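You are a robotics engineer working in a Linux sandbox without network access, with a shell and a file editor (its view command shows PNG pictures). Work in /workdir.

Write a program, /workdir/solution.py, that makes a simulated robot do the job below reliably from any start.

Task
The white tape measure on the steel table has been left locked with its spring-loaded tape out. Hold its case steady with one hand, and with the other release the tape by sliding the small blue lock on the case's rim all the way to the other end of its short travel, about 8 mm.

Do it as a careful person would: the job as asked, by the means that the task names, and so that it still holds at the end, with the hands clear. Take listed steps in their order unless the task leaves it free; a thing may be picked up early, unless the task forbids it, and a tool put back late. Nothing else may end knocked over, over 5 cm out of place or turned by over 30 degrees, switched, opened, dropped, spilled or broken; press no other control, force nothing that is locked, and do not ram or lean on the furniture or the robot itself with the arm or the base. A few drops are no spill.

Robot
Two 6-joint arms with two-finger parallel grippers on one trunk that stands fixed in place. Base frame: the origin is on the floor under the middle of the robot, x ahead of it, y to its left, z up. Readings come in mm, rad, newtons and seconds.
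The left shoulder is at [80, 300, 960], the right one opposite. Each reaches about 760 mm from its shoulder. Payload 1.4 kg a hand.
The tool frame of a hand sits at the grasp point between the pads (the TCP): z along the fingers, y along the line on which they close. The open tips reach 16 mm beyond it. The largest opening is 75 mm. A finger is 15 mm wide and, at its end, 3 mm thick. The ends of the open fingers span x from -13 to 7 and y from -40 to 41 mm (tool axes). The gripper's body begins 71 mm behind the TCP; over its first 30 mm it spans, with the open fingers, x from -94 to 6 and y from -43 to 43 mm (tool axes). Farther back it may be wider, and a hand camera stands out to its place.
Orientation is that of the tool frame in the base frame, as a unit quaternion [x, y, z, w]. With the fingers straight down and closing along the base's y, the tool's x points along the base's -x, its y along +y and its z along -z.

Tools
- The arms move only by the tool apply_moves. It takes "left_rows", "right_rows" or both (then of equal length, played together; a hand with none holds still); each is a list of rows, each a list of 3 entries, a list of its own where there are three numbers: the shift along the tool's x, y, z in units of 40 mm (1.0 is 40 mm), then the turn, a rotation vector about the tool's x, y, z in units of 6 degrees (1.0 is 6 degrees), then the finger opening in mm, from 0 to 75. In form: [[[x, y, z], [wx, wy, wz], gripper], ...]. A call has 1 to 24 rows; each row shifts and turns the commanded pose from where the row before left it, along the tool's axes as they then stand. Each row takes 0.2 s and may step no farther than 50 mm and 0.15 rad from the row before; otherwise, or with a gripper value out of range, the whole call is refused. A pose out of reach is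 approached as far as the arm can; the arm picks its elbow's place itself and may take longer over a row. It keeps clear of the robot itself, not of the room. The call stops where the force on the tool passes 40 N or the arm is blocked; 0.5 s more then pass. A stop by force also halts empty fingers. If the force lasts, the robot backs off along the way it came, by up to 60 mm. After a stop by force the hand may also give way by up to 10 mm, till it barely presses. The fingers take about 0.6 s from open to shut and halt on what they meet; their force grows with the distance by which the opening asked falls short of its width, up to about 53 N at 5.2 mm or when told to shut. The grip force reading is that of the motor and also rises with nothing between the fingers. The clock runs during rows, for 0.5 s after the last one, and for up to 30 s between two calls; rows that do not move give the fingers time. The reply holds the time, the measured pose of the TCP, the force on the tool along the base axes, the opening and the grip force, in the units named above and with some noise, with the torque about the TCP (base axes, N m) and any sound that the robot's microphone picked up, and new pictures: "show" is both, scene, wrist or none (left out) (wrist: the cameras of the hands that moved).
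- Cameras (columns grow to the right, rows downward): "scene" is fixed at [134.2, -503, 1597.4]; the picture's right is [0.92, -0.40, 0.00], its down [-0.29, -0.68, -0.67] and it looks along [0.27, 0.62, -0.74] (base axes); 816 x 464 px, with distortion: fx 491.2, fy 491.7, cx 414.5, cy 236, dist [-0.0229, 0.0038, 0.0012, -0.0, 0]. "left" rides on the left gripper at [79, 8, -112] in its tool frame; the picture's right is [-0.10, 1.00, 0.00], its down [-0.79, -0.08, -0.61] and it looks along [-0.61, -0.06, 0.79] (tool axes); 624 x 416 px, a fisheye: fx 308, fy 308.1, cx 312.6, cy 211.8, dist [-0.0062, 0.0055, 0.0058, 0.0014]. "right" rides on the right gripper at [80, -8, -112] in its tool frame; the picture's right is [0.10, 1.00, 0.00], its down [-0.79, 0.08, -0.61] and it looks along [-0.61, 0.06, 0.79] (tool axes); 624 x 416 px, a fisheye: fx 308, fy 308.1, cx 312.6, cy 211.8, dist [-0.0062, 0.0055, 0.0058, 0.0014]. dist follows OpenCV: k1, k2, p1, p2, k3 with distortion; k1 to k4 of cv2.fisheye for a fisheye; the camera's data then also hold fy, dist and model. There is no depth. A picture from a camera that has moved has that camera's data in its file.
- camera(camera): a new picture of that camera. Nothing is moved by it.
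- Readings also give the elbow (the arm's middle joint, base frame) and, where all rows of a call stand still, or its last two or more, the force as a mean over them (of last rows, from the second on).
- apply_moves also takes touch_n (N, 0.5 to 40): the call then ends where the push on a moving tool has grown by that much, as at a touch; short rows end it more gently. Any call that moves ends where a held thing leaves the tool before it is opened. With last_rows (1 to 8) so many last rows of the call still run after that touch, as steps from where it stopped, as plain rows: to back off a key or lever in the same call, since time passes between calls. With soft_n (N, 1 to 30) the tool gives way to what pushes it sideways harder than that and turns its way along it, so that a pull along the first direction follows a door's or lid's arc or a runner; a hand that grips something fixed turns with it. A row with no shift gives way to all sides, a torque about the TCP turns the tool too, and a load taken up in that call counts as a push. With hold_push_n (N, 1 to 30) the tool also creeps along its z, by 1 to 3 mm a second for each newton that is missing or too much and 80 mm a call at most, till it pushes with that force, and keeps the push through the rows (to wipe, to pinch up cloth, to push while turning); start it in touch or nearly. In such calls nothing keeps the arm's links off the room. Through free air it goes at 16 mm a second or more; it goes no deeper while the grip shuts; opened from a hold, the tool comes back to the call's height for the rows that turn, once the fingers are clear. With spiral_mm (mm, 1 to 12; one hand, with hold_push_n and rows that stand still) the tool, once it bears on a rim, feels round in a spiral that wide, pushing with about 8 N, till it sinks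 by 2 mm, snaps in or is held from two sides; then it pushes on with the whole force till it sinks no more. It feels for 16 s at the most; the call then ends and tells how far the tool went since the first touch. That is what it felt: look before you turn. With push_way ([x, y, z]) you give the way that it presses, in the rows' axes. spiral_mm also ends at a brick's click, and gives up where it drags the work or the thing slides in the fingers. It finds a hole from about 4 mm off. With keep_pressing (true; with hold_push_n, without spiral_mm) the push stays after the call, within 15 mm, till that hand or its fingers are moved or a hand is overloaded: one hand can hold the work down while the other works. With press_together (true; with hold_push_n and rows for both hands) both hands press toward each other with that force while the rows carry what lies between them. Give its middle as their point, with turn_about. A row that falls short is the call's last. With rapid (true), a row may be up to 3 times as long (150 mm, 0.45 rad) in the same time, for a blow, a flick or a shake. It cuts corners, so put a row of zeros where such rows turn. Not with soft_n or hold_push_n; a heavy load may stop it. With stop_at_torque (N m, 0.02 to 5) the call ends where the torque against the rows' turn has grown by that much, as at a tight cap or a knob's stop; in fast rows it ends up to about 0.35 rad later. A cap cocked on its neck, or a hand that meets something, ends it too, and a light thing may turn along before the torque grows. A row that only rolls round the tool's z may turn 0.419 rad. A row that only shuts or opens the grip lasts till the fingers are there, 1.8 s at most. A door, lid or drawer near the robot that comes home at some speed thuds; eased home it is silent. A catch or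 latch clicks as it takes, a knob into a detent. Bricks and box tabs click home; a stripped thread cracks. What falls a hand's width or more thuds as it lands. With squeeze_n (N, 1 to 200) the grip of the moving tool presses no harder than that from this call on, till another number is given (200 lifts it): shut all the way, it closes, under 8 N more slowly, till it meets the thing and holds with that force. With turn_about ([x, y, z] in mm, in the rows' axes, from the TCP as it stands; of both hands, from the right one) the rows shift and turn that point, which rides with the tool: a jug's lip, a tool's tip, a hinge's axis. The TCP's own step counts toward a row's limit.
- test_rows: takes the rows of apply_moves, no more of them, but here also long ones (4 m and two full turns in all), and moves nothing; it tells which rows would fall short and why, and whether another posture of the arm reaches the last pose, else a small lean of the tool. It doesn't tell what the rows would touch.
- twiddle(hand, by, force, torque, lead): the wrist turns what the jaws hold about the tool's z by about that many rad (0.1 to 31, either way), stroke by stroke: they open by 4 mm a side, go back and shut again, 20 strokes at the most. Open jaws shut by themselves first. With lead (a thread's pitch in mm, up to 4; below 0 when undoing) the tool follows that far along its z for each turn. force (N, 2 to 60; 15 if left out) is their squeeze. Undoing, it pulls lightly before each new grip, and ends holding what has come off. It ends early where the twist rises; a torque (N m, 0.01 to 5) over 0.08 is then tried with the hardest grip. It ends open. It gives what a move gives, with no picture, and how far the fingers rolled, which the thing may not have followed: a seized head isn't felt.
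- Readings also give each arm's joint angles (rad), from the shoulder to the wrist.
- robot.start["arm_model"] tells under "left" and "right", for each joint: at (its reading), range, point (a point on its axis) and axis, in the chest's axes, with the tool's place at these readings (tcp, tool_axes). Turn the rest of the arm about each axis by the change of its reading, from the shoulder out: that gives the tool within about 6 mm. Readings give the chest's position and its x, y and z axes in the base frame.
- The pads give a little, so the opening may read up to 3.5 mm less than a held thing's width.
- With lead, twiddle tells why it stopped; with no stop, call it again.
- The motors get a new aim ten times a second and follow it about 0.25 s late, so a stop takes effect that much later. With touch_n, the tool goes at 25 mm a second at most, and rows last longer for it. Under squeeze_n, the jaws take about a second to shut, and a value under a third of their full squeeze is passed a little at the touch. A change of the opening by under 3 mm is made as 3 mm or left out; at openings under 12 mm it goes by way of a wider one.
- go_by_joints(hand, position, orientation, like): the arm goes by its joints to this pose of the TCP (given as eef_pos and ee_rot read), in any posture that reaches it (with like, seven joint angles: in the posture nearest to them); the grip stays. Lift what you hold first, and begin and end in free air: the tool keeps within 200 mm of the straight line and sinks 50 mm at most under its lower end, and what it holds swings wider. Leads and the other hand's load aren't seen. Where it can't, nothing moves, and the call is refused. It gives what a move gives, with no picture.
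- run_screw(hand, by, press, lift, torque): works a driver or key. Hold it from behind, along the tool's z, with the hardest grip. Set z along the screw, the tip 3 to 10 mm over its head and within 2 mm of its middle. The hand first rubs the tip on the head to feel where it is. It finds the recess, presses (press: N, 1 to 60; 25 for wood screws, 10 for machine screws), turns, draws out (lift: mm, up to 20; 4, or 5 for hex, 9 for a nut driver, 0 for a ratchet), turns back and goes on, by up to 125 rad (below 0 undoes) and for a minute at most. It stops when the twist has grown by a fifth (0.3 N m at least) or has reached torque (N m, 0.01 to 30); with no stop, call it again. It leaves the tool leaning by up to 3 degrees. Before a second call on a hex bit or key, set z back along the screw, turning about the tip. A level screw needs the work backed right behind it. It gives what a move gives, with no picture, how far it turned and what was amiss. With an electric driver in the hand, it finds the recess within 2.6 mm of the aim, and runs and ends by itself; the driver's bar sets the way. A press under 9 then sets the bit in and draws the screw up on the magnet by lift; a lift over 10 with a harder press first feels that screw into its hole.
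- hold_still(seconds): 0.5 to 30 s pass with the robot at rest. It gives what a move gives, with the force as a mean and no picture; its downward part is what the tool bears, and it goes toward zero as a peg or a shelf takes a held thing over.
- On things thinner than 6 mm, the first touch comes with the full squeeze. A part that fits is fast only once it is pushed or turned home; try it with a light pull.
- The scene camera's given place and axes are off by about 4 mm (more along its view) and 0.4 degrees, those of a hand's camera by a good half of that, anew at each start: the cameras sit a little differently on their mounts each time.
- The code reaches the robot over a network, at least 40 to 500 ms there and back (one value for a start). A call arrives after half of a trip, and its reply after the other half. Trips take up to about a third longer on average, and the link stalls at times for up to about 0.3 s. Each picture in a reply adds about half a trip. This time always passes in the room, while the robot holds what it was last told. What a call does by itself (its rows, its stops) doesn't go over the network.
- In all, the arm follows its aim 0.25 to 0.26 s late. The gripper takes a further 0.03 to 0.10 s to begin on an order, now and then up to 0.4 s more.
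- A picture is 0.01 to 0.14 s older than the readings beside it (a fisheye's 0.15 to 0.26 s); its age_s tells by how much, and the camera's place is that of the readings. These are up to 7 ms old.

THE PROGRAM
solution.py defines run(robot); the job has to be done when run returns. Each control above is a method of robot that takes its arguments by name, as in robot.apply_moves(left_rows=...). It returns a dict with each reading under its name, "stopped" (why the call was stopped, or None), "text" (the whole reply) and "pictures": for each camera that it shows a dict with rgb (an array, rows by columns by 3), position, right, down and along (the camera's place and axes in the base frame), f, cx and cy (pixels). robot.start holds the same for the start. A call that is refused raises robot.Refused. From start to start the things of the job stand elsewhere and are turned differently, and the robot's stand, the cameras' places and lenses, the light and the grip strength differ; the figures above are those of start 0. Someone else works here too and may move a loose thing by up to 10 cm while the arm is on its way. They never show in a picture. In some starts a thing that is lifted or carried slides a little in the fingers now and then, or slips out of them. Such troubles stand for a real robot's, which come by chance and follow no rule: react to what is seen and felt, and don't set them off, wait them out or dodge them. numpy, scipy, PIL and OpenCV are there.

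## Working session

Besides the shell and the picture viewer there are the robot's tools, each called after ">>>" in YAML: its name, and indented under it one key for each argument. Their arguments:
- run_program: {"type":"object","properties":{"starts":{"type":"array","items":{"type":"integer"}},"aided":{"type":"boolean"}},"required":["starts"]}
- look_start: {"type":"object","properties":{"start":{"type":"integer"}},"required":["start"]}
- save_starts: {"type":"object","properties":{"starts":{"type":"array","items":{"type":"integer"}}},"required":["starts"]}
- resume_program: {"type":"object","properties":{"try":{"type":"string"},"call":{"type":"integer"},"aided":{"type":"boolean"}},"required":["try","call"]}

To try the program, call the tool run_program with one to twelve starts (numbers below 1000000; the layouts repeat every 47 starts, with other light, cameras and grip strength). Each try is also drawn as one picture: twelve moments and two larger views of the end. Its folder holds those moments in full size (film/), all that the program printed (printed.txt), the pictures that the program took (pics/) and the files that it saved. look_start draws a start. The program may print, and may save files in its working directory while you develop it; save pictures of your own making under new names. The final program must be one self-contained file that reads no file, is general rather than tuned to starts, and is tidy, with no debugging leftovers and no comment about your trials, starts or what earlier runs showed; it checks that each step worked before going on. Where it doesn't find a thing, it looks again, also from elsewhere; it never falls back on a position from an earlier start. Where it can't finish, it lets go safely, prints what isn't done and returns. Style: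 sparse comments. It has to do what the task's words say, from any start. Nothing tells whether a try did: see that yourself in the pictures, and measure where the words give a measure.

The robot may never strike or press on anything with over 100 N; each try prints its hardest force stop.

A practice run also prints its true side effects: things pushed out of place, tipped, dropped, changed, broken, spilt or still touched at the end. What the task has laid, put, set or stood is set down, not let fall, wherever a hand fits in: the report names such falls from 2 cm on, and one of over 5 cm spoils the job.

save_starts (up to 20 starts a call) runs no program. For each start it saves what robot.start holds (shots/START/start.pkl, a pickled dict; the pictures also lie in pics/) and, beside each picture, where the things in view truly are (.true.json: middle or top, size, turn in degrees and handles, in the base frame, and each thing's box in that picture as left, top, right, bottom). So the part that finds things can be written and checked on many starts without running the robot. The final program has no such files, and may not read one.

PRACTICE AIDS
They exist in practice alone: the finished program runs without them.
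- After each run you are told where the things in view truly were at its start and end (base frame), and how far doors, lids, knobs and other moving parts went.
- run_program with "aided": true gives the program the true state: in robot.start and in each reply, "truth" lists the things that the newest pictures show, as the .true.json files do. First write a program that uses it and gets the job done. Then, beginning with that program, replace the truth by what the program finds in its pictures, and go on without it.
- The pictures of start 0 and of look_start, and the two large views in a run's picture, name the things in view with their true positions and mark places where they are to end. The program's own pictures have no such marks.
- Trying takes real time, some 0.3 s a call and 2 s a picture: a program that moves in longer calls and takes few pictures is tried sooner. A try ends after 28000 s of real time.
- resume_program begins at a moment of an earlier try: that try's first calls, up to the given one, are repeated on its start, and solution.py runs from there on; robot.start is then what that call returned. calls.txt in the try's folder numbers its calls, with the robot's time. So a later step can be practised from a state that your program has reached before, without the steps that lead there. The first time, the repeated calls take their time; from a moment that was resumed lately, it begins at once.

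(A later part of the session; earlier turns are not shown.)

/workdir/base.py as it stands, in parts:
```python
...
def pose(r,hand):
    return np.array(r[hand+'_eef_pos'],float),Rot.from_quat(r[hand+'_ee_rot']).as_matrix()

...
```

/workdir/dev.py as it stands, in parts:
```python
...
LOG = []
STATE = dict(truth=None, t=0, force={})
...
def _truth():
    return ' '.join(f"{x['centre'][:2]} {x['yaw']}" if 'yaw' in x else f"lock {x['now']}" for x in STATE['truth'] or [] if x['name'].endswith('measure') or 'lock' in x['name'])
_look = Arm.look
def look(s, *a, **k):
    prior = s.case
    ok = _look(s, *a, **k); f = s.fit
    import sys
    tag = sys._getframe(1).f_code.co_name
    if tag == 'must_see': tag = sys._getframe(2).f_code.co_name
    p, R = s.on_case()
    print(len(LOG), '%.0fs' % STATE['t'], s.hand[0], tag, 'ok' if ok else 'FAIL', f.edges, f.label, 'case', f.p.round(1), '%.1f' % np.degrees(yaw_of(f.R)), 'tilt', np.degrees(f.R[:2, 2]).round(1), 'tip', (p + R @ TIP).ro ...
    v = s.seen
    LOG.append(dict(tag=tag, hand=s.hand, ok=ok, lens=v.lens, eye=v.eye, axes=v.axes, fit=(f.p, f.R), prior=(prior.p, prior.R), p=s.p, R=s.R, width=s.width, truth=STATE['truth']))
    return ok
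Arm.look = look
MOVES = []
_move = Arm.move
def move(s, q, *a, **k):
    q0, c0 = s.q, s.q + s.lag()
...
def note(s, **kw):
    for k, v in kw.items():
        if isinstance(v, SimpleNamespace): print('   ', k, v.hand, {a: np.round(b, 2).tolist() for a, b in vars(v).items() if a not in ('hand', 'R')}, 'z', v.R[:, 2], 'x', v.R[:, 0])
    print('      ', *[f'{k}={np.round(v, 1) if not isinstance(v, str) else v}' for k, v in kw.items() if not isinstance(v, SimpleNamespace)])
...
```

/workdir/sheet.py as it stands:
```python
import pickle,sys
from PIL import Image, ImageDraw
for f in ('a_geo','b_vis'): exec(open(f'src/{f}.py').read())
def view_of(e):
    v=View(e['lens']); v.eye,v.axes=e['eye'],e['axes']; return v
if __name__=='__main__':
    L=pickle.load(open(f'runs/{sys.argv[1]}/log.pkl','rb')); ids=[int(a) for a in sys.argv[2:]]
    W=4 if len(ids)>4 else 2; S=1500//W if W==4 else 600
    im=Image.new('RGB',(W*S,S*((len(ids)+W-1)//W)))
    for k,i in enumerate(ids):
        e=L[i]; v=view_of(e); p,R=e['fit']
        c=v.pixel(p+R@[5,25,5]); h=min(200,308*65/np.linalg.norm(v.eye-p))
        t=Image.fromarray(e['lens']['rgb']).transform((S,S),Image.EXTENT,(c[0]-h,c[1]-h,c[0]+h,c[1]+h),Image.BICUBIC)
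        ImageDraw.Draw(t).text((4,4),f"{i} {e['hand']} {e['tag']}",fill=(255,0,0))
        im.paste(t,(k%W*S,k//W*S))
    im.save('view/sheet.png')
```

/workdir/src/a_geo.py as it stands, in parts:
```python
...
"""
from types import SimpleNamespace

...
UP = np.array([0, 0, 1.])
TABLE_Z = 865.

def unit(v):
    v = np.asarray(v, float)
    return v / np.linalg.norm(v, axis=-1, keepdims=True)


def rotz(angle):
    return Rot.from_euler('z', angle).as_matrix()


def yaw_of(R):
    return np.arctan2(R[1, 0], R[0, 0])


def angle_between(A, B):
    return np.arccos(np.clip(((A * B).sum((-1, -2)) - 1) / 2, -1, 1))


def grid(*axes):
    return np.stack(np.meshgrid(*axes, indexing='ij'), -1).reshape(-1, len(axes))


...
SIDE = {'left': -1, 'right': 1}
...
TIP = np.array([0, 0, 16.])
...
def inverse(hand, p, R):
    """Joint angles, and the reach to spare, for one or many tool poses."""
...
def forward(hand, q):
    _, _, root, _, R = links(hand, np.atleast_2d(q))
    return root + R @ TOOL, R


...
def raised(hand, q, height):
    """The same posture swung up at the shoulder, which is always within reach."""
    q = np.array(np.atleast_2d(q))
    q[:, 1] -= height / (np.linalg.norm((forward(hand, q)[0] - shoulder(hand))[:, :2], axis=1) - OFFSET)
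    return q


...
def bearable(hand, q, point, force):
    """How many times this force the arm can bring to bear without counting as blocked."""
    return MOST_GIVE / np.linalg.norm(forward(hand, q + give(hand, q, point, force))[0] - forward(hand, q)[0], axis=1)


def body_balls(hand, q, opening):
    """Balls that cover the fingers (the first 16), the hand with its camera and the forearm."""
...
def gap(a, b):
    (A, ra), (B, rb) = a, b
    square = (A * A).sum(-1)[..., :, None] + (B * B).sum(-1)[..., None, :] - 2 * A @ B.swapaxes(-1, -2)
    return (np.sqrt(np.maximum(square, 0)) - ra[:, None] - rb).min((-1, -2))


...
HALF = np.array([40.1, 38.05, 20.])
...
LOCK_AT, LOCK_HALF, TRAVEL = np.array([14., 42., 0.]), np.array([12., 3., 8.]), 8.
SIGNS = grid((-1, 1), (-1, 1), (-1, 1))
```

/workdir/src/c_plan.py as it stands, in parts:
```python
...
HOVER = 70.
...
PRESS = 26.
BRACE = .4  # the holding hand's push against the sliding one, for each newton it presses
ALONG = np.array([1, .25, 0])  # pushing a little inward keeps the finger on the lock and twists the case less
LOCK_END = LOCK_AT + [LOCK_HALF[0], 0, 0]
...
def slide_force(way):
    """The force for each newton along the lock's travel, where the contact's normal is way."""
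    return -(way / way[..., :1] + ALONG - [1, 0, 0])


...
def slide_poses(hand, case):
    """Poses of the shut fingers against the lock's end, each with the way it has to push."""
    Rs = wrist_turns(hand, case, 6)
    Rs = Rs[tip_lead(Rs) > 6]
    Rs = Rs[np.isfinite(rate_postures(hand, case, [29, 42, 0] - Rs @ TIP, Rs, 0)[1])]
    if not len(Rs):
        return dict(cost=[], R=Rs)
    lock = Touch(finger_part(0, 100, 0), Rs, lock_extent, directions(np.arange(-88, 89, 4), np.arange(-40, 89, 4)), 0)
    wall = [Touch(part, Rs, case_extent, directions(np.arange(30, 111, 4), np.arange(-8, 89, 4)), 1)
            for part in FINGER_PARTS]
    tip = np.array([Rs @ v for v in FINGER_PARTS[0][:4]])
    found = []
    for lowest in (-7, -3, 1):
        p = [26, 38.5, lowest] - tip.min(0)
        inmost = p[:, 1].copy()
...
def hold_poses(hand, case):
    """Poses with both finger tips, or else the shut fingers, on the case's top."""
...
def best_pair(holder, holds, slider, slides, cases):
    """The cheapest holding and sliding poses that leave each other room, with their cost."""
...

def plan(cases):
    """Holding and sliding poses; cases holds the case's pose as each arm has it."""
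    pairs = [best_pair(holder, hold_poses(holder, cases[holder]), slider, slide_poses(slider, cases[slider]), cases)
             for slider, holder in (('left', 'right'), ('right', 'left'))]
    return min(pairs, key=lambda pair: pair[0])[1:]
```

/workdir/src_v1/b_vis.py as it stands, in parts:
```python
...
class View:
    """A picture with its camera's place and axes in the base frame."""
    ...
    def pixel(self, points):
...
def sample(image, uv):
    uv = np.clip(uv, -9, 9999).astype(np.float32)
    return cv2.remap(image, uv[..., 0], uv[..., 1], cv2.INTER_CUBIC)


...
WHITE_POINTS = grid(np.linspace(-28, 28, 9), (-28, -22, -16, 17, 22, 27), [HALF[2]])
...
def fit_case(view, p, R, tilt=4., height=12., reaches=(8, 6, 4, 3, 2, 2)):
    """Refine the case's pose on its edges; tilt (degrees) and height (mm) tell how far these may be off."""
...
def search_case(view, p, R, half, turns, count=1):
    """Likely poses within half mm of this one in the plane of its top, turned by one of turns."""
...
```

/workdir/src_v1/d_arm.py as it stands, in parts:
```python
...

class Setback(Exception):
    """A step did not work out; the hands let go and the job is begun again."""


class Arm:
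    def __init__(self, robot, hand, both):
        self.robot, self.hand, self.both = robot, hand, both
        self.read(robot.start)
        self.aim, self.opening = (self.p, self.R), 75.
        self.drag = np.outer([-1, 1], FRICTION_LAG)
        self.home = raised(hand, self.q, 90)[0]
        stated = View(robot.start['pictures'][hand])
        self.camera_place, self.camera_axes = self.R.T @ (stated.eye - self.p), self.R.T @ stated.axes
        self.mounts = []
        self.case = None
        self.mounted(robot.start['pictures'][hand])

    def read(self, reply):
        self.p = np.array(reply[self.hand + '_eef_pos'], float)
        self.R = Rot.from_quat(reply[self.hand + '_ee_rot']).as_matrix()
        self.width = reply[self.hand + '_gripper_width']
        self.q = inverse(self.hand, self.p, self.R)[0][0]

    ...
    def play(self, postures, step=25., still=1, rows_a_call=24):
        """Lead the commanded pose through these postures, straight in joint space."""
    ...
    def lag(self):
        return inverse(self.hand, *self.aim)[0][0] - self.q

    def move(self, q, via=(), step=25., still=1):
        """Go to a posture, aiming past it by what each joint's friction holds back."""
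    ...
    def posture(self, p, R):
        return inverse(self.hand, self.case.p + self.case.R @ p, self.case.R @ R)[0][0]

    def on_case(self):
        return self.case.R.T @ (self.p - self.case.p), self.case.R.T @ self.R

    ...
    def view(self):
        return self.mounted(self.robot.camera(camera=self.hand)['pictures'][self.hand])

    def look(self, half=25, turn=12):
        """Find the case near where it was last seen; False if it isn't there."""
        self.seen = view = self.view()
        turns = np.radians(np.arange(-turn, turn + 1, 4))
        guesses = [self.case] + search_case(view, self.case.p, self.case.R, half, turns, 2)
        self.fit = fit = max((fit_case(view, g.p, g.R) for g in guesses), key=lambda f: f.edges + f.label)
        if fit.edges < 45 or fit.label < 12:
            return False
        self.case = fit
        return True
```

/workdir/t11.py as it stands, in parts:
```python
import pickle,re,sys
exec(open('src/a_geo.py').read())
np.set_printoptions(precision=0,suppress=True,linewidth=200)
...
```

View /workdir/view/sheet.png

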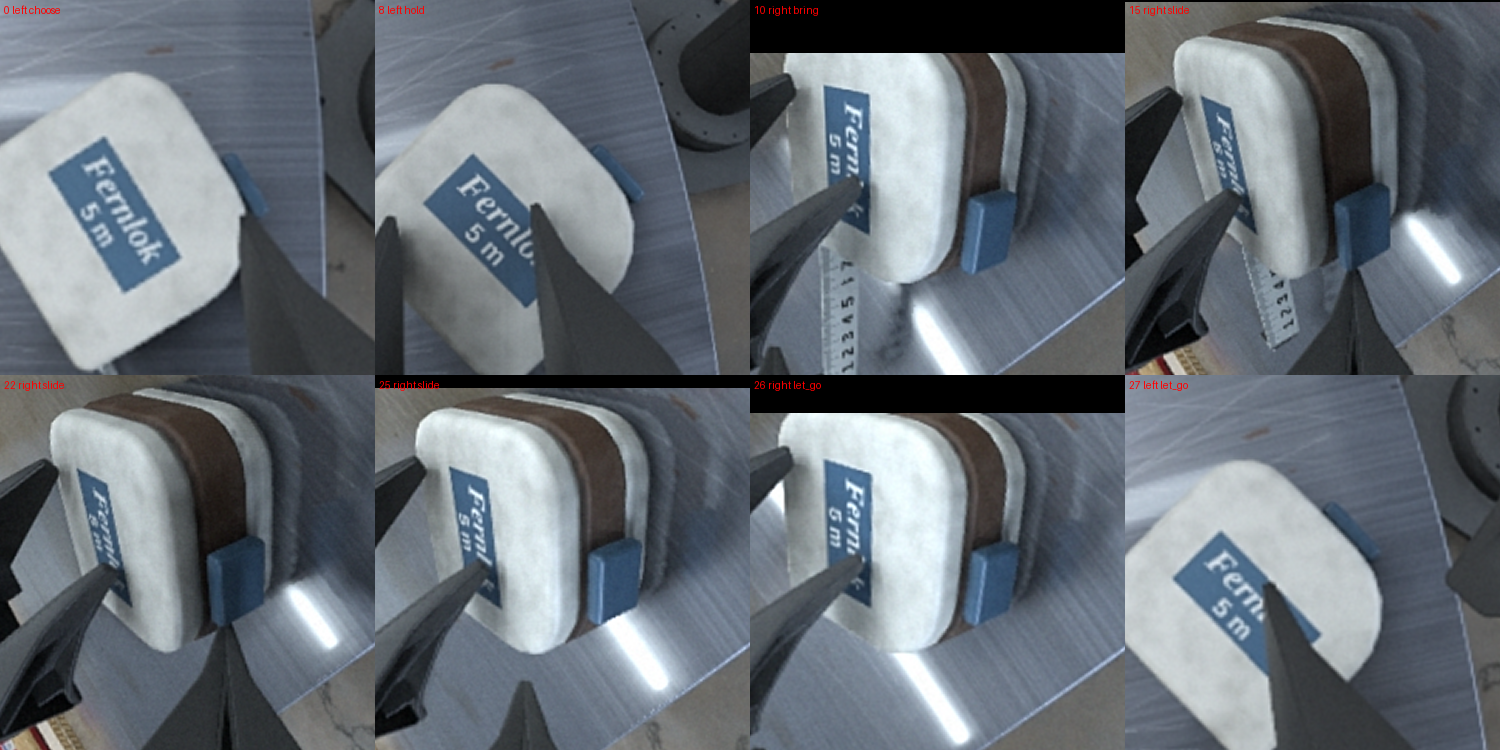

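```bash
cd /workdir && cat >> src/b_vis.py <<'EOF'


def lock_left(view, case):
    """How many mm the lock still has to go, or None where the picture doesn't show it well."""
    eye = case.R.T @ (view.eye - case.p)
    around = LOCK_AT - [TRAVEL / 2, 0, 0]
    across = unit(np.cross(eye - around, [1, 0, 0]))
    axis = np.arange(-26, 26.1, .5)
    points = around + grid(axis, axis) @ [unit(np.cross(across, eye - around)), across]
    rays = points - eye
    white = np.percentile(sample(view.rgb, view.pixel(case.p + WHITE_POINTS @ case.R.T)[None])[0], 80, axis=0) + 1
    colour = sample(view.rgb, view.pixel(case.p + points @ case.R.T)[None])[0] / white + .03
    blue = np.clip((np.log(np.maximum(colour[:, 2], .01) / np.maximum(colour[:, 0], .01)) - .25) / .25, 0, 1)

    def entry(middle, half):
        ends = (middle - eye + np.array([-half, half])[:, None]) / rays
        first, last = ends.min(0).max(1), ends.max(0).min(1)
        return np.where(first < last, first, np.inf)

    behind_case = entry(0, HALF - [0, 0, 1])
    lefts = np.arange(-4, 12.1, .25)
    covers = np.array([entry(LOCK_AT + [left - TRAVEL, 0, 0], LOCK_HALF - .3) < behind_case for left in lefts])
    on_lock = covers @ blue / np.maximum(covers.sum(1), 1)
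    beside = (covers.any(0) & ~covers) @ blue / np.maximum((covers.any(0) & ~covers).sum(1), 1)
    best = (covers @ (2 * blue - 1)).argmax()
    return lefts[best], on_lock[best], beside[best], covers[best].sum()
EOF
cat > t13.py <<'EOF'
from sheet import *
import glob
for d in sys.argv[1:]:
    for i,e in enumerate(pickle.load(open(f'runs/{d}/log.pkl','rb'))):
        if not e['ok']: continue
        c=SimpleNamespace(p=e['fit'][0],R=e['fit'][1])
        tr=[x['now'] for x in e['truth'] or [] if 'lock' in x['name']]
        print(d,i,e['hand'],e['tag'],tr,np.round(lock_left(view_of(e),c),2),(c.R.T@(e['eye']-c.p)).round())
EOF
python3 t13.py 013_start0 013_start2 013_start5 014_start25
```

```text
013_start0 0 left choose [8.0] [8.00e+00 7.90e-01 1.00e-02 5.28e+02] [  9.  13. 233.]
013_start0 1 left choose [8.0] [7.75e+00 8.40e-01 1.00e-02 5.75e+02] [  3.  21. 241.]
013_start0 2 left hold [8.0] [8.00e+00 8.00e-01 1.00e-02 4.89e+02] [ -6.   9. 205.]
013_start0 3 left hold [8.0] [8.50e+00 8.40e-01 1.00e-02 4.93e+02] [ -7.   8. 187.]
013_start0 4 left hold [8.0] [8.50e+00 8.60e-01 1.00e-02 4.44e+02] [ -8.   6. 179.]
013_start0 5 left hold [8.0] [8.00e+00 8.60e-01 1.00e-02 3.93e+02] [ -7.   5. 175.]
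013_start0 6 left hold [8.0] [8.00e+00 8.90e-01 1.00e-02 3.93e+02] [ -6.   5. 175.]
013_start0 7 left hold [8.0] [8.50e+00 8.90e-01 1.00e-02 3.93e+02] [ -6.   5. 175.]
013_start0 8 left hold [8.0] [8.50e+00 8.70e-01 1.00e-02 3.93e+02] [ -6.   5. 175.]
013_start0 9 right bring [8.0] [6.250e+00 7.400e-01 1.000e-01 1.108e+03] [-109.  118.  126.]
013_start0 10 right bring [8.0] [8.000e+00 8.700e-01 0.000e+00 1.245e+03] [-51. 125. 117.]
013_start0 11 right slide [8.0] [7.750e+00 8.500e-01 0.000e+00 1.321e+03] [-63. 134.  95.]
013_start0 12 right slide [8.0] [7.750e+00 8.500e-01 0.000e+00 1.321e+03] [-66. 131.  81.]
013_start0 13 right slide [8.0] [7.500e+00 8.900e-01 0.000e+00 1.338e+03] [-66. 131.  72.]
013_start0 14 right slide [8.0] [7.500e+00 9.000e-01 0.000e+00 1.326e+03] [-66. 128.  71.]
013_start0 15 right slide [8.0] [7.750e+00 9.000e-01 0.000e+00 1.314e+03] [-69. 128.  71.]
013_start0 16 right slide [8.0] [7.500e+00 8.900e-01 0.000e+00 1.311e+03] [-69. 127.  71.]
013_start0 17 right slide [7.9] [7.500e+00 8.900e-01 0.000e+00 1.312e+03] [-69. 127.  71.]
013_start0 18 right slide [7.9] [7.500e+00 9.000e-01 0.000e+00 1.313e+03] [-69. 127.  71.]
013_start0 19 right slide [7.8] [7.500e+00 8.800e-01 0.000e+00 1.313e+03] [-69. 128.  71.]
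013_start0 20 right slide [6.2] [5.750e+00 8.900e-01 0.000e+00 1.333e+03] [-70. 128.  71.]
013_start0 21 right slide [-0.0] [0.000e+00 9.200e-01 1.000e-02 1.415e+03] [-74. 129.  72.]
013_start0 22 right slide [-0.0] [-5.000e-01  9.100e-01  0.000e+00  1.422e+03] [-75. 129.  71.]
013_start0 23 right slide [-0.0] [0.00e+00 9.20e-01 1.00e-02 1.41e+03] [-75. 128.  71.]
013_start0 24 right slide [0.0] [-5.000e-01  8.900e-01  0.000e+00  1.434e+03] [-77. 132.  67.]
013_start0 25 right slide [0.0] [0.000e+00 8.400e-01 0.000e+00 1.376e+03] [-73. 132.  94.]
013_start0 26 right let_go [0.0] [0.000e+00 8.700e-01 0.000e+00 1.278e+03] [-75. 134. 133.]
013_start0 27 left let_go [0.0] [7.50e-01 7.70e-01 2.00e-02 5.28e+02] [  4.  16. 218.]
013_start2 0 right choose [8.0] [-4.  0.  0.  0.] [ -33. -140.  176.]
013_start2 1 right choose [8.0] [-4.  0.  0.  0.] [ -32. -129.  170.]
013_start2 2 right hold [8.0] [-4.  0.  0.  0.] [ -32. -125.  137.]
013_start2 3 right hold [8.0] [-4.  0.  0.  0.] [ -31. -123.  124.]
013_start2 4 right hold [8.0] [-4.  0.  0.  0.] [ -31. -119.  121.]
013_start2 5 right hold [8.0] [-4.  0.  0.  0.] [ -30. -119.  115.]
013_start2 6 right hold [8.0] [-4.  0.  0.  0.] [ -30. -119.  115.]
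013_start2 7 left let_go [8.0] [-4.  0.  0.  0.] [-387. -109.  204.]
013_start2 8 right let_go [8.0] [-4.  0.  0.  0.] [ -31. -125.  143.]
013_start5 0 left choose [8.0] [-4.  0.  0.  0.] [   9. -142.  118.]
013_start5 1 left choose [8.0] [-4.  0.  0.  0.] [  10. -143.  118.]
013_start5 2 left hold [8.0] [-4.  0.  0.  0.] [   8. -142.   86.]
013_start5 3 left hold [8.0] [-4.  0.  0.  0.] [   9. -143.   75.]
013_start5 4 left hold [8.0] [-4.  0.  0.  0.] [   8. -143.   69.]
013_start5 5 left hold [8.0] [-4.  0.  0.  0.] [  10. -144.   64.]
013_start5 6 left hold [8.0] [-4.  0.  0.  0.] [  11. -144.   63.]
013_start5 7 left hold [8.0] [-4.  0.  0.  0.] [  11. -144.   63.]
013_start5 9 left let_go [8.0] [-4.  0.  0.  0.] [  15. -149.  100.]
014_start25 0 right choose [8.0] [7.75e+00 6.60e-01 0.00e+00 8.33e+02] [-112.   80.  173.]
014_start25 1 right choose [8.0] [7.50e+00 7.00e-01 0.00e+00 8.11e+02] [-113.   75.  165.]
014_start25 2 right xrun [8.0] [8.25e+00 6.40e-01 0.00e+00 7.85e+02] [-108.   70.  136.]
014_start25 3 right xrun [8.0] [8.00e+00 6.20e-01 0.00e+00 7.98e+02] [-107.   70.  120.]
014_start25 4 right xrun [8.0] [8.25e+00 4.90e-01 0.00e+00 7.99e+02] [-105.   71.  115.]
014_start25 5 right xrun [8.0] [8.25e+00 7.00e-01 1.00e-02 7.95e+02] [-106.   70.  112.]
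```

```bash
cd /workdir && python3 - <<'EOF'
s=open('src/b_vis.py').read()
old=s[s.index("    on_lock = covers @ blue"):]
new='''    best = (covers @ (2 * blue - 1)).argmax()
    on_lock, beside = covers[best], covers.any(0) & ~covers[best]
    if on_lock.sum() > 250 and blue[on_lock].mean() > .55 and blue[beside].mean() < .08:
        return lefts[best]
'''
s=s.replace(old,new)
open('src/b_vis.py','w').write(s)

s=open('src/c_plan.py').read()
old=s[s.index("def plan(cases):"):]
new='''def cheapest(pairs):
    cost, hold, slide = min(pairs, key=lambda pair: pair[0])
    if not np.isfinite(cost):
        raise Setback("the hands can't both reach the tape measure")
    return hold, slide


def plan(cases):
    """Holding and sliding poses; cases holds the case's pose as each arm has it."""
    return cheapest(best_pair(holder, hold_poses(holder, cases[holder]), slider, slide_poses(slider, cases[slider]), cases)
                    for slider, holder in (('left', 'right'), ('right', 'left')))


def replan(cases, hold, slide, held_at=None):
    """Poses like these for a closer look at the case; held_at is the holding arm's posture once it presses."""
    slides = slide_poses(slide.hand, cases[slide.hand])
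    slides['cost'] += angle_between(slides['R'], slide.R) / 2
    if held_at is None:
        holds = hold_poses(hold.hand, cases[hold.hand])
        holds['cost'] += angle_between(holds['R'], hold.R) / 2
    else:
        holds = dict(cost=np.zeros(1), q=held_at[None], opening=np.array([hold.opening]))
    return cheapest([best_pair(hold.hand, holds, slide.hand, slides, cases)])
'''
s=s.replace(old,new).replace("return dict(cost=[], R=Rs)","return dict(cost=np.zeros(0), R=Rs)")
open('src/c_plan.py','w').write(s)

s=open('src/d_arm.py').read()
old=s[s.index("class Setback"):s.index("class Arm")]
s=s.replace(old,'')
a=open('src/a_geo.py').read()
a=a.replace("def unit(v):",old+"def unit(v):",1).replace("SIGNS = grid((-1, 1), (-1, 1), (-1, 1))\n","").replace("from types import","from contextlib import suppress\nfrom types import")
open('src/a_geo.py','w').write(a)
old=s[s.index("    def look(self"):]
new='''    def look(self, half=15, turn=8):
        """Find the case within half mm and turn degrees of where it was last seen."""
        for _ in range(2):
            self.seen = view = self.view()
            turns = np.radians(np.arange(-turn, turn + 1, 4))
            guesses = [self.case] + search_case(view, self.case.p, self.case.R, half, turns, 2)
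            self.fit = fit = max((fit_case(view, g.p, g.R) for g in guesses), key=lambda f: f.edges + f.label)
            in_place = near(fit, self.case, 5, 3) and fit.edges >= 60
            if in_place or near(fit, self.case, 1.6 * half, 1.6 * turn) and fit.edges >= 45 and fit.label >= 12:
                self.case = fit
                return lock_left(view, fit)
        raise Setback("the tape measure isn't where it was")

    def reach(self, p, R, height, within=np.inf):
        """Go to a pose in case axes, or this high over it, and mend the miss by looking."""
        for _ in range(5):
            self.move(raised(self.hand, self.posture(p, R), height)[0], step=15.)
            self.look()
            tips = [at + axes @ TIP for at, axes in (forward(self.hand, raised(self.hand, self.posture(p, R), height)), (self.p, self.R))]
            if np.linalg.norm(tips[0] - tips[1]) < within:
                return
        if np.linalg.norm(tips[0] - tips[1]) > 2 * within:
            raise Setback(f"the {self.hand} hand doesn't settle where it should")
'''
s=s.replace(old,new)
s=s.replace("class Arm:","""def near(case, other, mm, degrees):
    return np.linalg.norm(case.p - other.p) < mm and angle_between(case.R, other.R) < np.radians(degrees)


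class Arm:""")
s=s.replace("        self.case = None\n","        self.case = None\n        self.down = False\n")
open('src/d_arm.py','w').write(s)
EOF
cat > src/e_job.py <<'EOF'


# The job

ATTEMPTS = 6
DONE_WITHIN = 1.25  # mm of the lock's travel


class Job:
    def __init__(self, robot):
        self.robot = robot
        self.arms = {}
        self.arms.update({hand: Arm(robot, hand, self.arms.values()) for hand in SIDE})
        self.order = list(self.arms.values())
        self.misses = 0

    def cases(self):
        return {hand: arm.case for hand, arm in self.arms.items()}

    def travel(self, arm, goal):
        """Move between two postures in free air, over the tape measure and round the other arm."""
        other = next(a for a in self.arms.values() if a is not arm)
        obstacle = body_balls(other.hand, other.q, other.opening)
        t = np.linspace(0, 1, 41)[:, None]
        paths = []
        for aside, lift in grid((0, .15, .35), (0, .12, .25, .45)):
            path = arm.q + (goal - arm.q) * t - np.sin(np.pi * t) * [aside, lift, 0, 0, 0, 0]
            centres, radii = body_balls(arm.hand, path, arm.opening)
            room, low = gap((centres[:, None], radii), obstacle)[:, 0], (centres[..., 2] - radii).min(1)
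            clear = min(room.min() - min(20, room[0], room[-1]), low.min() - min(TABLE_Z + 70, low[0], low[-1]))
            paths.append((min(clear + 2, 0) - aside - lift, path))
        path = max(paths, key=lambda x: x[0])[1]
        arm.move(goal, path[5:-1:5], 35.)

    def hover(self, pose):
        arm = self.arms[pose.hand]
        self.travel(arm, raised(arm.hand, arm.posture(pose.p, pose.R), HOVER)[0])
        return arm

    def go_home(self):
        for arm in self.order:
            self.travel(arm, arm.home)
            arm.opening = 75.
            arm.play(arm.q + arm.lag(), still=4)
            arm.view()

    def views_of_table(self):
        if self.misses < 2:
            for _ in range(2):
                yield View(self.robot.camera(camera='scene')['pictures']['scene'])
        for x, y in ((400, 120), (430, -30), (350, 330)):
            for arm in self.order:
                self.travel(arm, inverse(arm.hand, [x, -SIDE[arm.hand] * y, 1060], np.diag([-1., 1, -1]))[0][0])
                view = arm.view()
                self.travel(arm, arm.home)
                yield view

    def survey(self):
        middle, turns = np.array([560, 60, TABLE_Z + HALF[2]]), np.radians(np.arange(0, 360, 6))
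        for view in self.views_of_table():
            guess = search_case(view, middle, np.eye(3), 350, turns)[0]
            if guess.score > .45:
                fit = fit_case(view, guess.p, guess.R, .3, .5, (3, 2, 2, 1.5))
                for arm in self.order:
                    arm.case = SimpleNamespace(p=fit.p, R=rotz(yaw_of(fit.R)))
                return
        raise Setback("the tape measure wasn't found")

    def choose(self):
        """Plan for both hands and let each take a close look from over its place."""
        hold, slide = plan(self.cases())
        self.misses += 1
        slider = self.hover(slide)
        slider.look(40, 12)
        self.misses = 0
        self.travel(slider, slider.home)
        holder = self.hover(hold)
        holder.look(40, 12)
        self.order = [slider, holder]
        return replan(self.cases(), hold, slide)

    def press(self, hold, most=PRESS, brace=0.):
        arm = self.arms[hold.hand]
        q = arm.posture(hold.p, hold.R)
        way = -UP
        for _ in range(3):
            force = way * min(most, bearable(arm.hand, q, hold.foot, arm.case.R @ way)[0])
            way = min(BRACE, brace / -force[2]) * unit(ALONG) - UP
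        arm.push(q, hold.foot, force)
        return force

    def hold(self, hold):
        arm = self.hover(hold)
        arm.look(25, 12)
        arm.opening, arm.down = float(hold.opening), True
        for height, within in ((30, np.inf), (14, 8), (5, 5)):
            arm.reach(hold.p, hold.R, height, within)
        for most in (3, 9, 17, PRESS):
            force = self.press(hold, most)
            arm.look()
            p, R = arm.on_case()
            foot = p + R @ hold.foot
            self.note(press=force, foot=foot, lag=np.linalg.norm(arm.aim[0] - arm.p))
            if most > 3 and (abs(foot[2] - HALF[2]) > 3.5 or np.linalg.norm((foot - hold.point)[:2]) > 12):
                raise Setback("the hand isn't on top of the case")
            if -force[2] < most:
                break

    def bring(self, hold, slide):
        slider, holder = self.order
        slider.opening = 0.
        self.hover(slide).look(25, 12)
        held, slide = replan(self.cases(), hold, slide, holder.q)
        self.note(slide=slide, room=held.room)
        self.hover(slide).look(25, 12)
        slider.down = True
        aside = 5 * slide.way + [0, 4, 0]
        for offset, height, within in ((aside, 32, 6), (aside, 12, 4), (aside, 0, 4), (2.5 * slide.way + [0, .5, 0], 0, 1.5)):
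            slider.reach(slide.p + offset, slide.R, height, within)
        return slide

    def slide(self, hold, slide):
        """Push the lock harder and harder, braced by the holding hand, till it is at its stop."""
        arm = self.order[0]
        before, way, at_stop = arm.case, slide_force(slide.way), 0

        def gone():
            return (slide.p - arm.on_case()[0]) @ slide.way / slide.way[0]

        def push(force):
            p = slide.p - [np.clip(gone(), 0, TRAVEL), 0, 0]
            arm.push(arm.posture(p, slide.R), slide.R.T @ (LOCK_END + 5 * UP - slide.p), force * way)

        force = 0
        try:
            for force in np.r_[np.arange(1, slide.strength), slide.strength]:
                push(force)
                brace = None
                with suppress(Setback):
                    if force > 2:
                        brace = self.press(hold, brace=.7 * (force - 1))
                left = arm.look()
                self.note(force=force, gone=gone(), left=str(left), off=arm.on_case()[0] - slide.p, brace=str(brace), shift=arm.case.p - before.p, lag=np.linalg.norm(arm.aim[0] - arm.p))
                if not near(arm.case, before, 12, 6):
                    raise Setback('the case slipped')
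                if gone() > TRAVEL + 7:
                    raise Setback('the finger slipped off the lock')
                at_stop += gone() > TRAVEL - 2 if left is None else left < DONE_WITHIN
                if at_stop == 2:
                    break
        finally:
            with suppress(Setback):
                push(force / 2)
                self.press(hold)
            push(0)
        p = arm.on_case()[0] + 5 * slide.way + [0, 4, 0]
        for height in (3, 30):
            arm.reach(p, slide.R, height)

    def let_go(self):
        for arm in self.order:
            if arm.down:
                with suppress(Setback, self.robot.Refused):
                    arm.push(arm.q, TIP, 0 * UP)
                with suppress(Setback, self.robot.Refused):
                    arm.move(raised(arm.hand, arm.q, HOVER)[0])
                    arm.down = False

    def check(self):
        """How far the lock still has to go."""
        for arm in self.order:
            with suppress(Setback):
                left = arm.look(25, 12)
                if left is not None:
                    return left
        raise Setback("the lock can't be seen")

    def attempt(self):
        self.go_home()
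        self.survey()
        hold, slide = self.choose()
        self.note(hold=hold, slide=slide)
        try:
            self.hold(hold)
            self.slide(hold, self.bring(hold, slide))
        finally:
            self.let_go()
        left = self.check()
        if left > DONE_WITHIN:
            raise Setback(f'the lock is {left:.0f} mm short of its stop')


def run(robot):
    job = Job(robot)
    for _ in range(ATTEMPTS):
        try:
            job.attempt()
            print('The lock is at the other end and the tape is released.')
            return
        except (Setback, robot.Refused) as why:
            print(f'Setback: {why}.')
    print("Not done: the lock isn't known to be at the other end.")
EOF
python3 - <<'EOF'
s=open('/workdir/dev.py').read()
old=s[s.index("def look(s"):s.index("Arm.look = look")]
new='''def look(s, *a, **k):
    prior = s.case; ok = False; left = None
    try:
        left = _look(s, *a, **k); ok = True
        return left
    finally:
        f = s.fit
        import sys
        tag = sys._getframe(1).f_code.co_name
        if tag == 'reach': tag = sys._getframe(2).f_code.co_name
        p, R = s.on_case()
        print(len(LOG), '%.0fs' % STATE['t'], s.hand[0], tag, 'ok' if ok else 'FAIL', f.edges, f.label, 'case', f.p.round(1), '%.1f' % np.degrees(yaw_of(f.R)), 'tilt', np.degrees(f.R[:2, 2]).round(1), 'tip', (p + R @ TIP).round(1), 'F', (s.case.R.T @ STATE['force'].get(s.hand, UP)).round(0), 'L', left, '|', _truth())
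        v = s.seen
        LOG.append(dict(tag=tag, hand=s.hand, ok=ok, lens=v.lens, eye=v.eye, axes=v.axes, fit=(f.p, f.R), prior=(prior.p, prior.R), p=s.p, R=s.R, width=s.width, truth=STATE['truth']))
'''
s=s.replace(old,new)
s+="ATTEMPTS = 2\n"
open('/workdir/dev.py','w').write(s)
EOF
./mk.sh
```

```text
(no output)
```

>>> run_program:
  starts: [25,5,28,2]
  aided: true

```text
start 25: the program ran to its end; ended at 83 s after 128 calls; force stops 0; side effects: none; picture: runs/015_start25/film.png
truly, at the start (base frame, mm): second tape measure middle [527.0, 143.0, 885.0], turned 38.0 degrees; second fourth tape length middle [584.0, 146.0, 885.0], slid to 35.5 (shut 0.0, open 220.0); second tape hook middle [637.0, 186.0, 885.0], slid to 90.5 (shut 0.0, open 275.0)
truly, at the end (base frame, mm): second tape measure middle [527.0, 143.0, 885.0], turned 38.0 degrees; second tape lock slider middle [506.0, 180.0, 885.0], slid to 0.0 (shut 0.0, open 8.0); second tape hook middle [566.0, 130.0, 885.0], slid to -0.0 (shut 0.0, open 275.0)
truly, parts that move: second fourth tape length slides from 0 (shut) to 220 (open) mm: 35.5 at the start, -0 to 35.5 on the way, -0 at the end; second tape hook slides from 0 (shut) to 275 (open) mm: 90.5 at the start, -0 to 90.5 on the way, -0 at the end; second tape lock slider slides from 0 (shut) to 8 (open) mm: 8 at the start, -0 to 8 on the way, 0 at the end
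 56s l slide ok 146 59 case [530.6 142.2 888.9] 40.4 tilt [2.5 1. ] tip [33.2 42.6 -2.5] F [ 4. -2.  1.] L 8.0 | [527.0, 143.0] 38.0 lock 8.0
       force=1.0 gone=-1.0 left=8.0 off=[ 1.   0.8 -2. ] brace=None shift=[-0.9 -2.4  0.2] lag=5.8
20 57s l slide ok 138 54 case [530.1 141.5 888.9] 40.3 tilt [2.6 1. ] tip [33.  42.2 -2.4] F [ 5. -1. -0.] L 8.0 | [527.0, 143.0] 38.0 lock 8.0
       force=2.0 gone=-0.9 left=8.0 off=[ 0.9  0.4 -1.8] brace=None shift=[-1.3 -3.1  0.2] lag=12.7
21 59s l slide ok 141 58 case [529.5 141.2 889.3] 40.3 tilt [2.7 1.1] tip [33.  39.6 -1.7] F [ 5. -2. -1.] L 8.0 | [527.0, 143.0] 38.0 lock 7.9
       force=3.0 gone=-0.7 left=8.0 off=[ 0.7 -2.2 -1.2] brace=[  1.35   0.34 -12.06] shift=[-1.9 -3.4  0.6] lag=18.0
22 61s l slide ok 139 55 case [528.4 141.1 889.2] 40.4 tilt [2.8 1.3] tip [31.7 38.3 -0.4] F [ 3.  1. -0.] L 6.75 | [527.0, 143.0] 38.0 lock 6.5
       force=4.0 gone=0.4 left=6.75 off=[-0.4 -3.3  0. ] brace=[  2.01   0.5  -12.45] shift=[-3.  -3.5  0.5] lag=22.1
23 64s l slide ok 138 55 case [528.1 141.3 889.1] 40.4 tilt [2.9 1.2] tip [28.5 37.3 -0.9] F [ 8. -2.  1.] L 3.75 | [527.0, 143.0] 38.0 lock 3.5
       force=5.0 gone=3.5 left=3.75 off=[-3.5 -4.3 -0.5] brace=[  2.66   0.66 -12.82] shift=[-3.4 -3.3  0.4] lag=25.9
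24 66s l slide ok 141 57 case [527.9 140.9 889.1] 40.4 tilt [3.  1.2] tip [25.  37.9 -2.2] F [10. -2.  1.] L 0.25 | [527.0, 143.0] 38.0 lock -0.0
       force=6.0 gone=7.0 left=0.25 off=[-7.  -3.8 -1.8] brace=[  3.28   0.82 -13.18] shift=[-3.6 -3.7  0.4] lag=31.1
25 68s l slide ok 135 55 case [527.3 140.3 888.9] 40.2 tilt [3.2 1.4] tip [24.9 38.  -1.6] F [12. -2.  0.] L 0.25 | [527.0, 143.0] 38.0 lock -0.0
       force=7.0 gone=7.2 left=0.25 off=[-7.2 -3.6 -1.2] brace=[  3.87   0.97 -13.52] shift=[-4.1 -4.3  0.3] lag=39.5
26 73s l slide ok 140 56 case [530.6 144.7 888.3] 40.8 tilt [2.6 1. ] tip [28.8 40.5  3.5] F [-6.  3. -1.] L 0.0 | [527.0, 143.0] 38.0 lock 0.0
27 75s l slide ok 138 55 case [530.4 144.  888.9] 40.8 tilt [2.5 1.3] tip [34.7 43.1 26.8] F [ 1. -1. -0.] L 0.0 | [527.0, 143.0] 38.0 lock 0.0
28 83s l check ok 139 54 case [527.  141.1 888.9] 40.3 tilt [2.7 1.7] tip [36.  42.5 95.3] F [ 4. -2.  1.] L -0.25 | [527.0, 143.0] 38.0 lock 0.0
The lock is at the other end and the tape is released.
mount left [([4.1, 1.5, -4.0], 0.72), ([4.2, 1.5, -3.8], 0.93), ([4.2, 1.5, -3.7], 0.99)]
mount right [([2.3, -1.7, -1.5], 0.88), ([2.3, -1.7, -1.6], 0.9), ([2.2, -1.7, -1.4], 0.93), ([2.3, -1.7, -1.5], 0.96)]

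start 5: the program ran to its end; ended at 200 s after 217 calls; force stops 0; side effects: none; picture: runs/015_start5/film.png
truly, at the start (base frame, mm): second tape measure middle [621.0, 244.0, 885.0], turned -149.0 degrees; second tape lock slider middle [631.0, 201.0, 885.0], slid to 8.0 (shut 0.0, open 8.0); second tape hook middle [507.0, 215.0, 885.0], slid to 90.5 (shut 0.0, open 275.0); second fourth tape length middle [564.0, 248.0, 885.0], slid to 35.5 (shut 0.0, open 220.0)
truly, at the end (base frame, mm): second tape measure middle [621.0, 244.0, 885.0], turned -149.0 degrees; second tape lock slider middle [633.0, 202.0, 885.0], slid to 5.5 (shut 0.0, open 8.0); second first tape length middle [595.0, 267.0, 885.0], slid to -0.0 (shut 0.0, open 55.0); second fourth tape length middle [565.0, 248.0, 885.0], slid to 34.4 (shut 0.0, open 220.0); second tape hook middle [508.0, 216.0, 885.0], slid to 89.4 (shut 0.0, open 275.0)
truly, parts that move: second tape lock slider slides from 0 (shut) to 8 (open) mm: 8 at the start, 5.5 to 8 on the way, 5.5 at the end; second tape hook slides from 0 (shut) to 275 (open) mm: 90.5 at the start, 89.4 to 90.5 on the way, 89.4 at the end; second fourth tape length slides from 0 (shut) to 220 (open) mm: 35.5 at the start, 34.4 to 35.5 on the way, 34.4 at the end; second first tape length slides from 0 (shut) to 55 (open) mm: -0 at the start, -0 to -0 on the way, -0 at the end; second third tape length slides from 0 (shut) to 165 (open) mm: -0 at the start, -0 to -0 on the way, -0 at the end
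49.0 tilt [ 0.7 -2.8] tip [26.8 46.   6.2] F [11.  2.  2.] L None | [621.0, 244.0] -149.0 lock 8.0
       force=1.0 gone=0.6 left=None off=[-0.6  1.1  6.3] brace=None shift=[-1.8  2.3 -0.4] lag=3.1
40 167s r slide ok 107 41 case [620.  246.2 898.9] -149.1 tilt [ 0.8 -3.2] tip [26.5 42.6  4.7] F [5. 0. 1.] L None | [621.0, 244.0] -149.0 lock 8.0
       force=2.0 gone=1.1 left=None off=[-1.  -2.2  4.8] brace=None shift=[-2.2  2.6  0.6] lag=3.2
41 170s r slide ok 109 43 case [619.8 246.  898.6] -148.9 tilt [ 0.8 -3.1] tip [26.4 42.2  4.2] F [13.  2.  1.] L None | [621.0, 244.0] -149.0 lock 7.9
       force=3.0 gone=1.3 left=None off=[-1.1 -2.7  4.3] brace=[  1.36   0.34 -14.2 ] shift=[-2.3  2.4  0.3] lag=9.1
42 173s r slide ok 103 39 case [619.8 246.2 899.1] -148.8 tilt [ 0.8 -3.1] tip [26.3 42.1  2.6] F [7. 1. 1.] L None | [621.0, 244.0] -149.0 lock 7.8
       force=4.0 gone=1.4 left=None off=[-1.2 -2.7  2.7] brace=[  2.04   0.51 -14.09] shift=[-2.4  2.6  0.8] lag=14.7
43 176s r slide ok 111 42 case [619.9 246.6 899.2] -149.2 tilt [ 0.7 -3. ] tip [26.  42.3  3.9] F [13.  2.  1.] L None | [621.0, 244.0] -149.0 lock 7.7
       force=5.0 gone=1.7 left=None off=[-1.5 -2.5  4.1] brace=[  2.71   0.68 -13.95] shift=[-2.3  3.   0.9] lag=18.6
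44 179s r slide ok 107 40 case [619.9 246.8 899.6] -148.9 tilt [ 0.6 -3.2] tip [26.1 42.3  4. ] F [3. 1. 1.] L None | [621.0, 244.0] -149.0 lock 7.5
       force=6.0 gone=1.6 left=None off=[-1.5 -2.6  4.2] brace=[  3.39   0.85 -13.79] shift=[-2.3  3.3  1.3] lag=23.5
45 182s r slide ok 116 45 case [618.3 247.3 899.4] -148.4 tilt [ 0.7 -3.2] tip [16.1 42.1 23.7] F [ 5.  1. -0.] L None | [621.0, 244.0] -149.0 lock 5.5
       force=7.0 gone=11.1 left=None off=[-10.9  -3.   22.7] brace=[  4.06   1.01 -13.61] shift=[-3.9  3.7  1.1] lag=10.0
46 185s r slide ok 108 42 case [618.1 248.  898.2] -148.4 tilt [ 0.8 -3. ] tip [ 6.3 35.5 48.9] F [10.  2.  0.] L None | [621.0, 244.0] -149.0 lock 5.5
       force=8.0 gone=20.9 left=None off=[-20.3  -9.1  47. ] brace=[  4.72   1.18 -13.4 ] shift=[-4.1  4.4 -0.1] lag=12.0
Setback: the finger slipped off the lock.
Not done: the lock isn't known to be at the other end.
mount left [([-0.4, 1.0, 6.0], 0.9), ([-0.6, 1.0, 6.2], 0.94), ([-0.4, 1.0, 6.0], 0.92), ([-0.4, 0.9, 6.2], 0.93), ([-0.6, 1.0, 6.2], 0.94), ([-0.4, 0.9, 6.1], 0.93), ([-0.4, 0.9, 6.1], 0.93)]
mount right [([-0.6, 0.9, 1.7], 0.97), ([-0.2, 1.1, 1.4], 0.75), ([-0.6, 0.9, 1.7], 0.99), ([-0.7, 1.0, 1.4], 0.72), ([-0.6, 0.9, 1.8], 0.99)]

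start 28: the program ran to its end; ended at 151 s after 128 calls; force stops 0; side effects: none; picture: runs/015_start28/film.png
truly, at the start (base frame, mm): second tape measure middle [513.0, 52.0, 885.0], turned -54.0 degrees; second tape lock slider middle [555.0, 65.0, 885.0], slid to 8.0 (shut 0.0, open 8.0); second tape hook middle [551.0, -59.0, 885.0], slid to 90.5 (shut 0.0, open 275.0); second first tape length middle [493.0, 24.0, 885.0], slid to -0.0 (shut 0.0, open 55.0); second fourth tape length middle [514.0, -5.0, 885.0], slid to 35.5 (shut 0.0, open 220.0)
truly, at the end (base frame, mm): second tape measure middle [513.0, 52.0, 885.0], turned -54.0 degrees; second tape lock slider middle [555.0, 65.0, 885.0], slid to 8.0 (shut 0.0, open 8.0); second fourth tape length middle [514.0, -4.0, 885.0], slid to 35.0 (shut 0.0, open 220.0); second tape hook middle [551.0, -59.0, 885.0], slid to 90.0 (shut 0.0, open 275.0)
truly, parts that move: second tape lock slider slides from 0 (shut) to 8 (open) mm: 8 at the start, 8 to 8 on the way, 8 at the end; second tape hook slides from 0 (shut) to 275 (open) mm: 90.5 at the start, 90 to 90.5 on the way, 90 at the end; second first tape length slides from 0 (shut) to 55 (open) mm: -0 at the start, -0 to -0 on the way, -0 at the end; second fourth tape length slides from 0 (shut) to 220 (open) mm: 35.5 at the start, 35 to 35.5 on the way, 35 at the end
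 0.0, 'opening': 0.0, 'point': [34.54, 44.68, 3.79]} z [ 0.61 -0.2  -0.77] x [-0.12 -0.98  0.16]
      
14 110s r hold ok 141 59 case [512.4  62.6 896.7] -52.5 tilt [-2.9 -2. ] tip [-14.4  22.8  90.5] F [-1. -7. -1.] L None | [513.0, 52.0] -54.0 lock 8.0
15 113s r hold ok 156 59 case [510.8  61.4 895.8] -52.5 tilt [-2.7 -2.2] tip [-17.7  23.6  57. ] F [-1. -3.  0.] L None | [513.0, 52.0] -54.0 lock 8.0
16 115s r hold ok 131 58 case [510.8  59.7 895.5] -52.5 tilt [-2.7 -2.2] tip [-17.9  21.2  30.6] F [-0.  1.  1.] L None | [513.0, 52.0] -54.0 lock 8.0
17 117s r hold ok 122 52 case [511.3  59.  895.9] -52.5 tilt [-2.6 -2.4] tip [-18.6  19.2  23.3] F [-0.  2.  0.] L None | [513.0, 52.0] -54.0 lock 8.0
18 120s r hold ok 113 43 case [510.9  58.9 894.7] -52.5 tilt [-2.5 -2.2] tip [-17.4  15.   21.3] F [1. 4. 3.] L None | [513.0, 52.0] -54.0 lock 8.0
       press=[ 0.  0. -3.] foot=[-11.1  15.3  18.9] lag=20.7
19 124s r hold ok 115 44 case [511.   58.4 891.8] -52.6 tilt [-2.4 -1.9] tip [-17.4  15.   21.1] F [ 0.  4. 10.] L None | [513.0, 52.0] -54.0 lock 8.0
       press=[ 0.  0. -9.] foot=[-11.2  15.3  18.8] lag=63.5
20 127s r hold ok 117 45 case [509.1  57.2 889.2] -52.5 tilt [-1.8 -1.5] tip [-17.4  14.9  21.1] F [-1. -3. 12.] L None | [513.0, 52.0] -54.0 lock 8.0
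       press=[  0.   0. -14.] foot=[-11.2  15.3  18.8] lag=99.1
21 132s l bring ok 45 20 case [510.5  47.1 891.3] -52.8 tilt [2.7 2.2] tip [40.5 47.  71.8] F [-2. -2.  0.] L None | [513.0, 52.0] -54.0 lock 8.0
    slide left {'cost': 2.31, 'p': [25.2, 48.12, 16.86], 'q': [0.23, 1.18, 0.48, 1.18, 1.0, 0.96], 'way': [0.71, 0.08, 0.69], 'strength': 10.86, 'lean': 0.14, 'opening': 0.0, 'point': [33.79, 44.74, 3.79]} z [ 0.54 -0.21 -0.82] x [-0.09 -0.98  0.19]
       room=11.2
22 136s l bring ok 51 18 case [510.4  47.8 890.3] -52.3 tilt [ 3.8 -0.2] tip [34.5 44.5 74.4] F [2. 2. 2.] L None | [513.0, 52.0] -54.0 lock 8.0
23 139s l bring FAIL 44 19 case [511.7  49.1 889.1] -52.4 tilt [ 4.3 -0.2] tip [27.5 39.7 21. ] F [-2. -0. -1.] L None | [513.0, 52.0] -54.0 lock 8.0
Setback: the tape measure isn't where it was.
Not done: the lock isn't known to be at the other end.
mount left [([-0.3, -1.3, 0.1], 0.76), ([-0.2, -1.4, 0.2], 0.93), ([-0.2, -1.3, 0.3], 0.83), ([-0.2, -1.4, 0.2], 0.96), ([-0.2, -1.3, 0.2], 0.79)]
mount right [([-0.1, 3.8, -1.4], 0.93), ([-0.1, 3.9, -1.7], 0.94), ([-0.1, 3.8, -1.5], 0.99), ([-0.0, 3.8, -1.5], 1.0), ([-0.0, 3.9, -1.7], 0.96), ([-0.1, 3.8, -1.5], 0.99), ([-0.0, 3.8, -1.5], 1.0)]

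start 2: the program ran to its end; ended at 55 s after 38 calls; force stops 0; side effects: none; picture: runs/015_start2/film.png
truly, at the start (base frame, mm): second tape measure middle [556.0, 23.0, 885.0], turned -63.0 degrees; second tape lock slider middle [600.0, 29.0, 885.0], slid to 8.0 (shut 0.0, open 8.0); second tape hook middle [576.0, -93.0, 885.0], slid to 90.5 (shut 0.0, open 275.0); second fourth tape length middle [548.0, -33.0, 885.0], slid to 35.5 (shut 0.0, open 220.0)
truly, at the end (base frame, mm): second tape measure middle [556.0, 23.0, 885.0], turned -63.0 degrees; second tape lock slider middle [600.0, 29.0, 885.0], slid to 8.0 (shut 0.0, open 8.0); second fourth tape length middle [548.0, -33.0, 885.0], slid to 35.5 (shut 0.0, open 220.0); second tape hook middle [576.0, -93.0, 885.0], slid to 90.5 (shut 0.0, open 275.0)
truly, parts that move: second tape lock slider slides from 0 (shut) to 8 (open) mm: 8 at the start, 8 to 8 on the way, 8 at the end; second tape hook slides from 0 (shut) to 275 (open) mm: 90.5 at the start, 90.5 to 90.5 on the way, 90.5 at the end; second fourth tape length slides from 0 (shut) to 220 (open) mm: 35.5 at the start, 35.5 to 35.5 on the way, 35.5 at the end; second first tape length slides from 0 (shut) to 55 (open) mm: -0 at the start, -0 to -0 on the way, -0 at the end
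0 17s r choose ok 93 40 case [556.8  19.8 881.3] -62.0 tilt [3.4 0.7] tip [24.4 50.2 83.1] F [-1. -5. -1.] L None | [556.0, 23.0] -63.0 lock 8.0
1 26s l choose ok 92 58 case [555.7  20.7 882.2] -63.6 tilt [ 0.7 -0.2] tip [-18.1   9.3  94.2] F [-4. -5. -1.] L None | [556.0, 23.0] -63.0 lock 8.0
Setback: the hands can't both reach the tape measure.
2 46s r choose ok 101 50 case [557.7  20.2 881.2] -62.0 tilt [3.2 0.6] tip [23.8 45.9 76.9] F [-0. -8. -0.] L None | [556.0, 23.0] -63.0 lock 8.0
3 55s l choose ok 97 58 case [555.6  20.7 882.5] -63.5 tilt [ 0.8 -0.2] tip [-17.8   9.5  94.5] F [-5. -6. -1.] L None | [556.0, 23.0] -63.0 lock 8.0
Setback: the hands can't both reach the tape measure.
Not done: the lock isn't known to be at the other end.
mount left [([-0.7, 3.5, 0.9], 0.75), ([-0.8, 3.6, 1.0], 0.96), ([-0.6, 3.6, 0.5], 0.78), ([-0.7, 3.6, 0.8], 0.97), ([-0.5, 3.5, 0.5], 0.78)]
mount right [([2.5, -1.3, 0.2], 0.93), ([2.5, -1.3, 0.1], 0.74), ([2.5, -1.4, 0.1], 0.96), ([2.6, -1.2, -0.0], 0.69), ([2.4, -1.3, 0.2], 0.99)]
```

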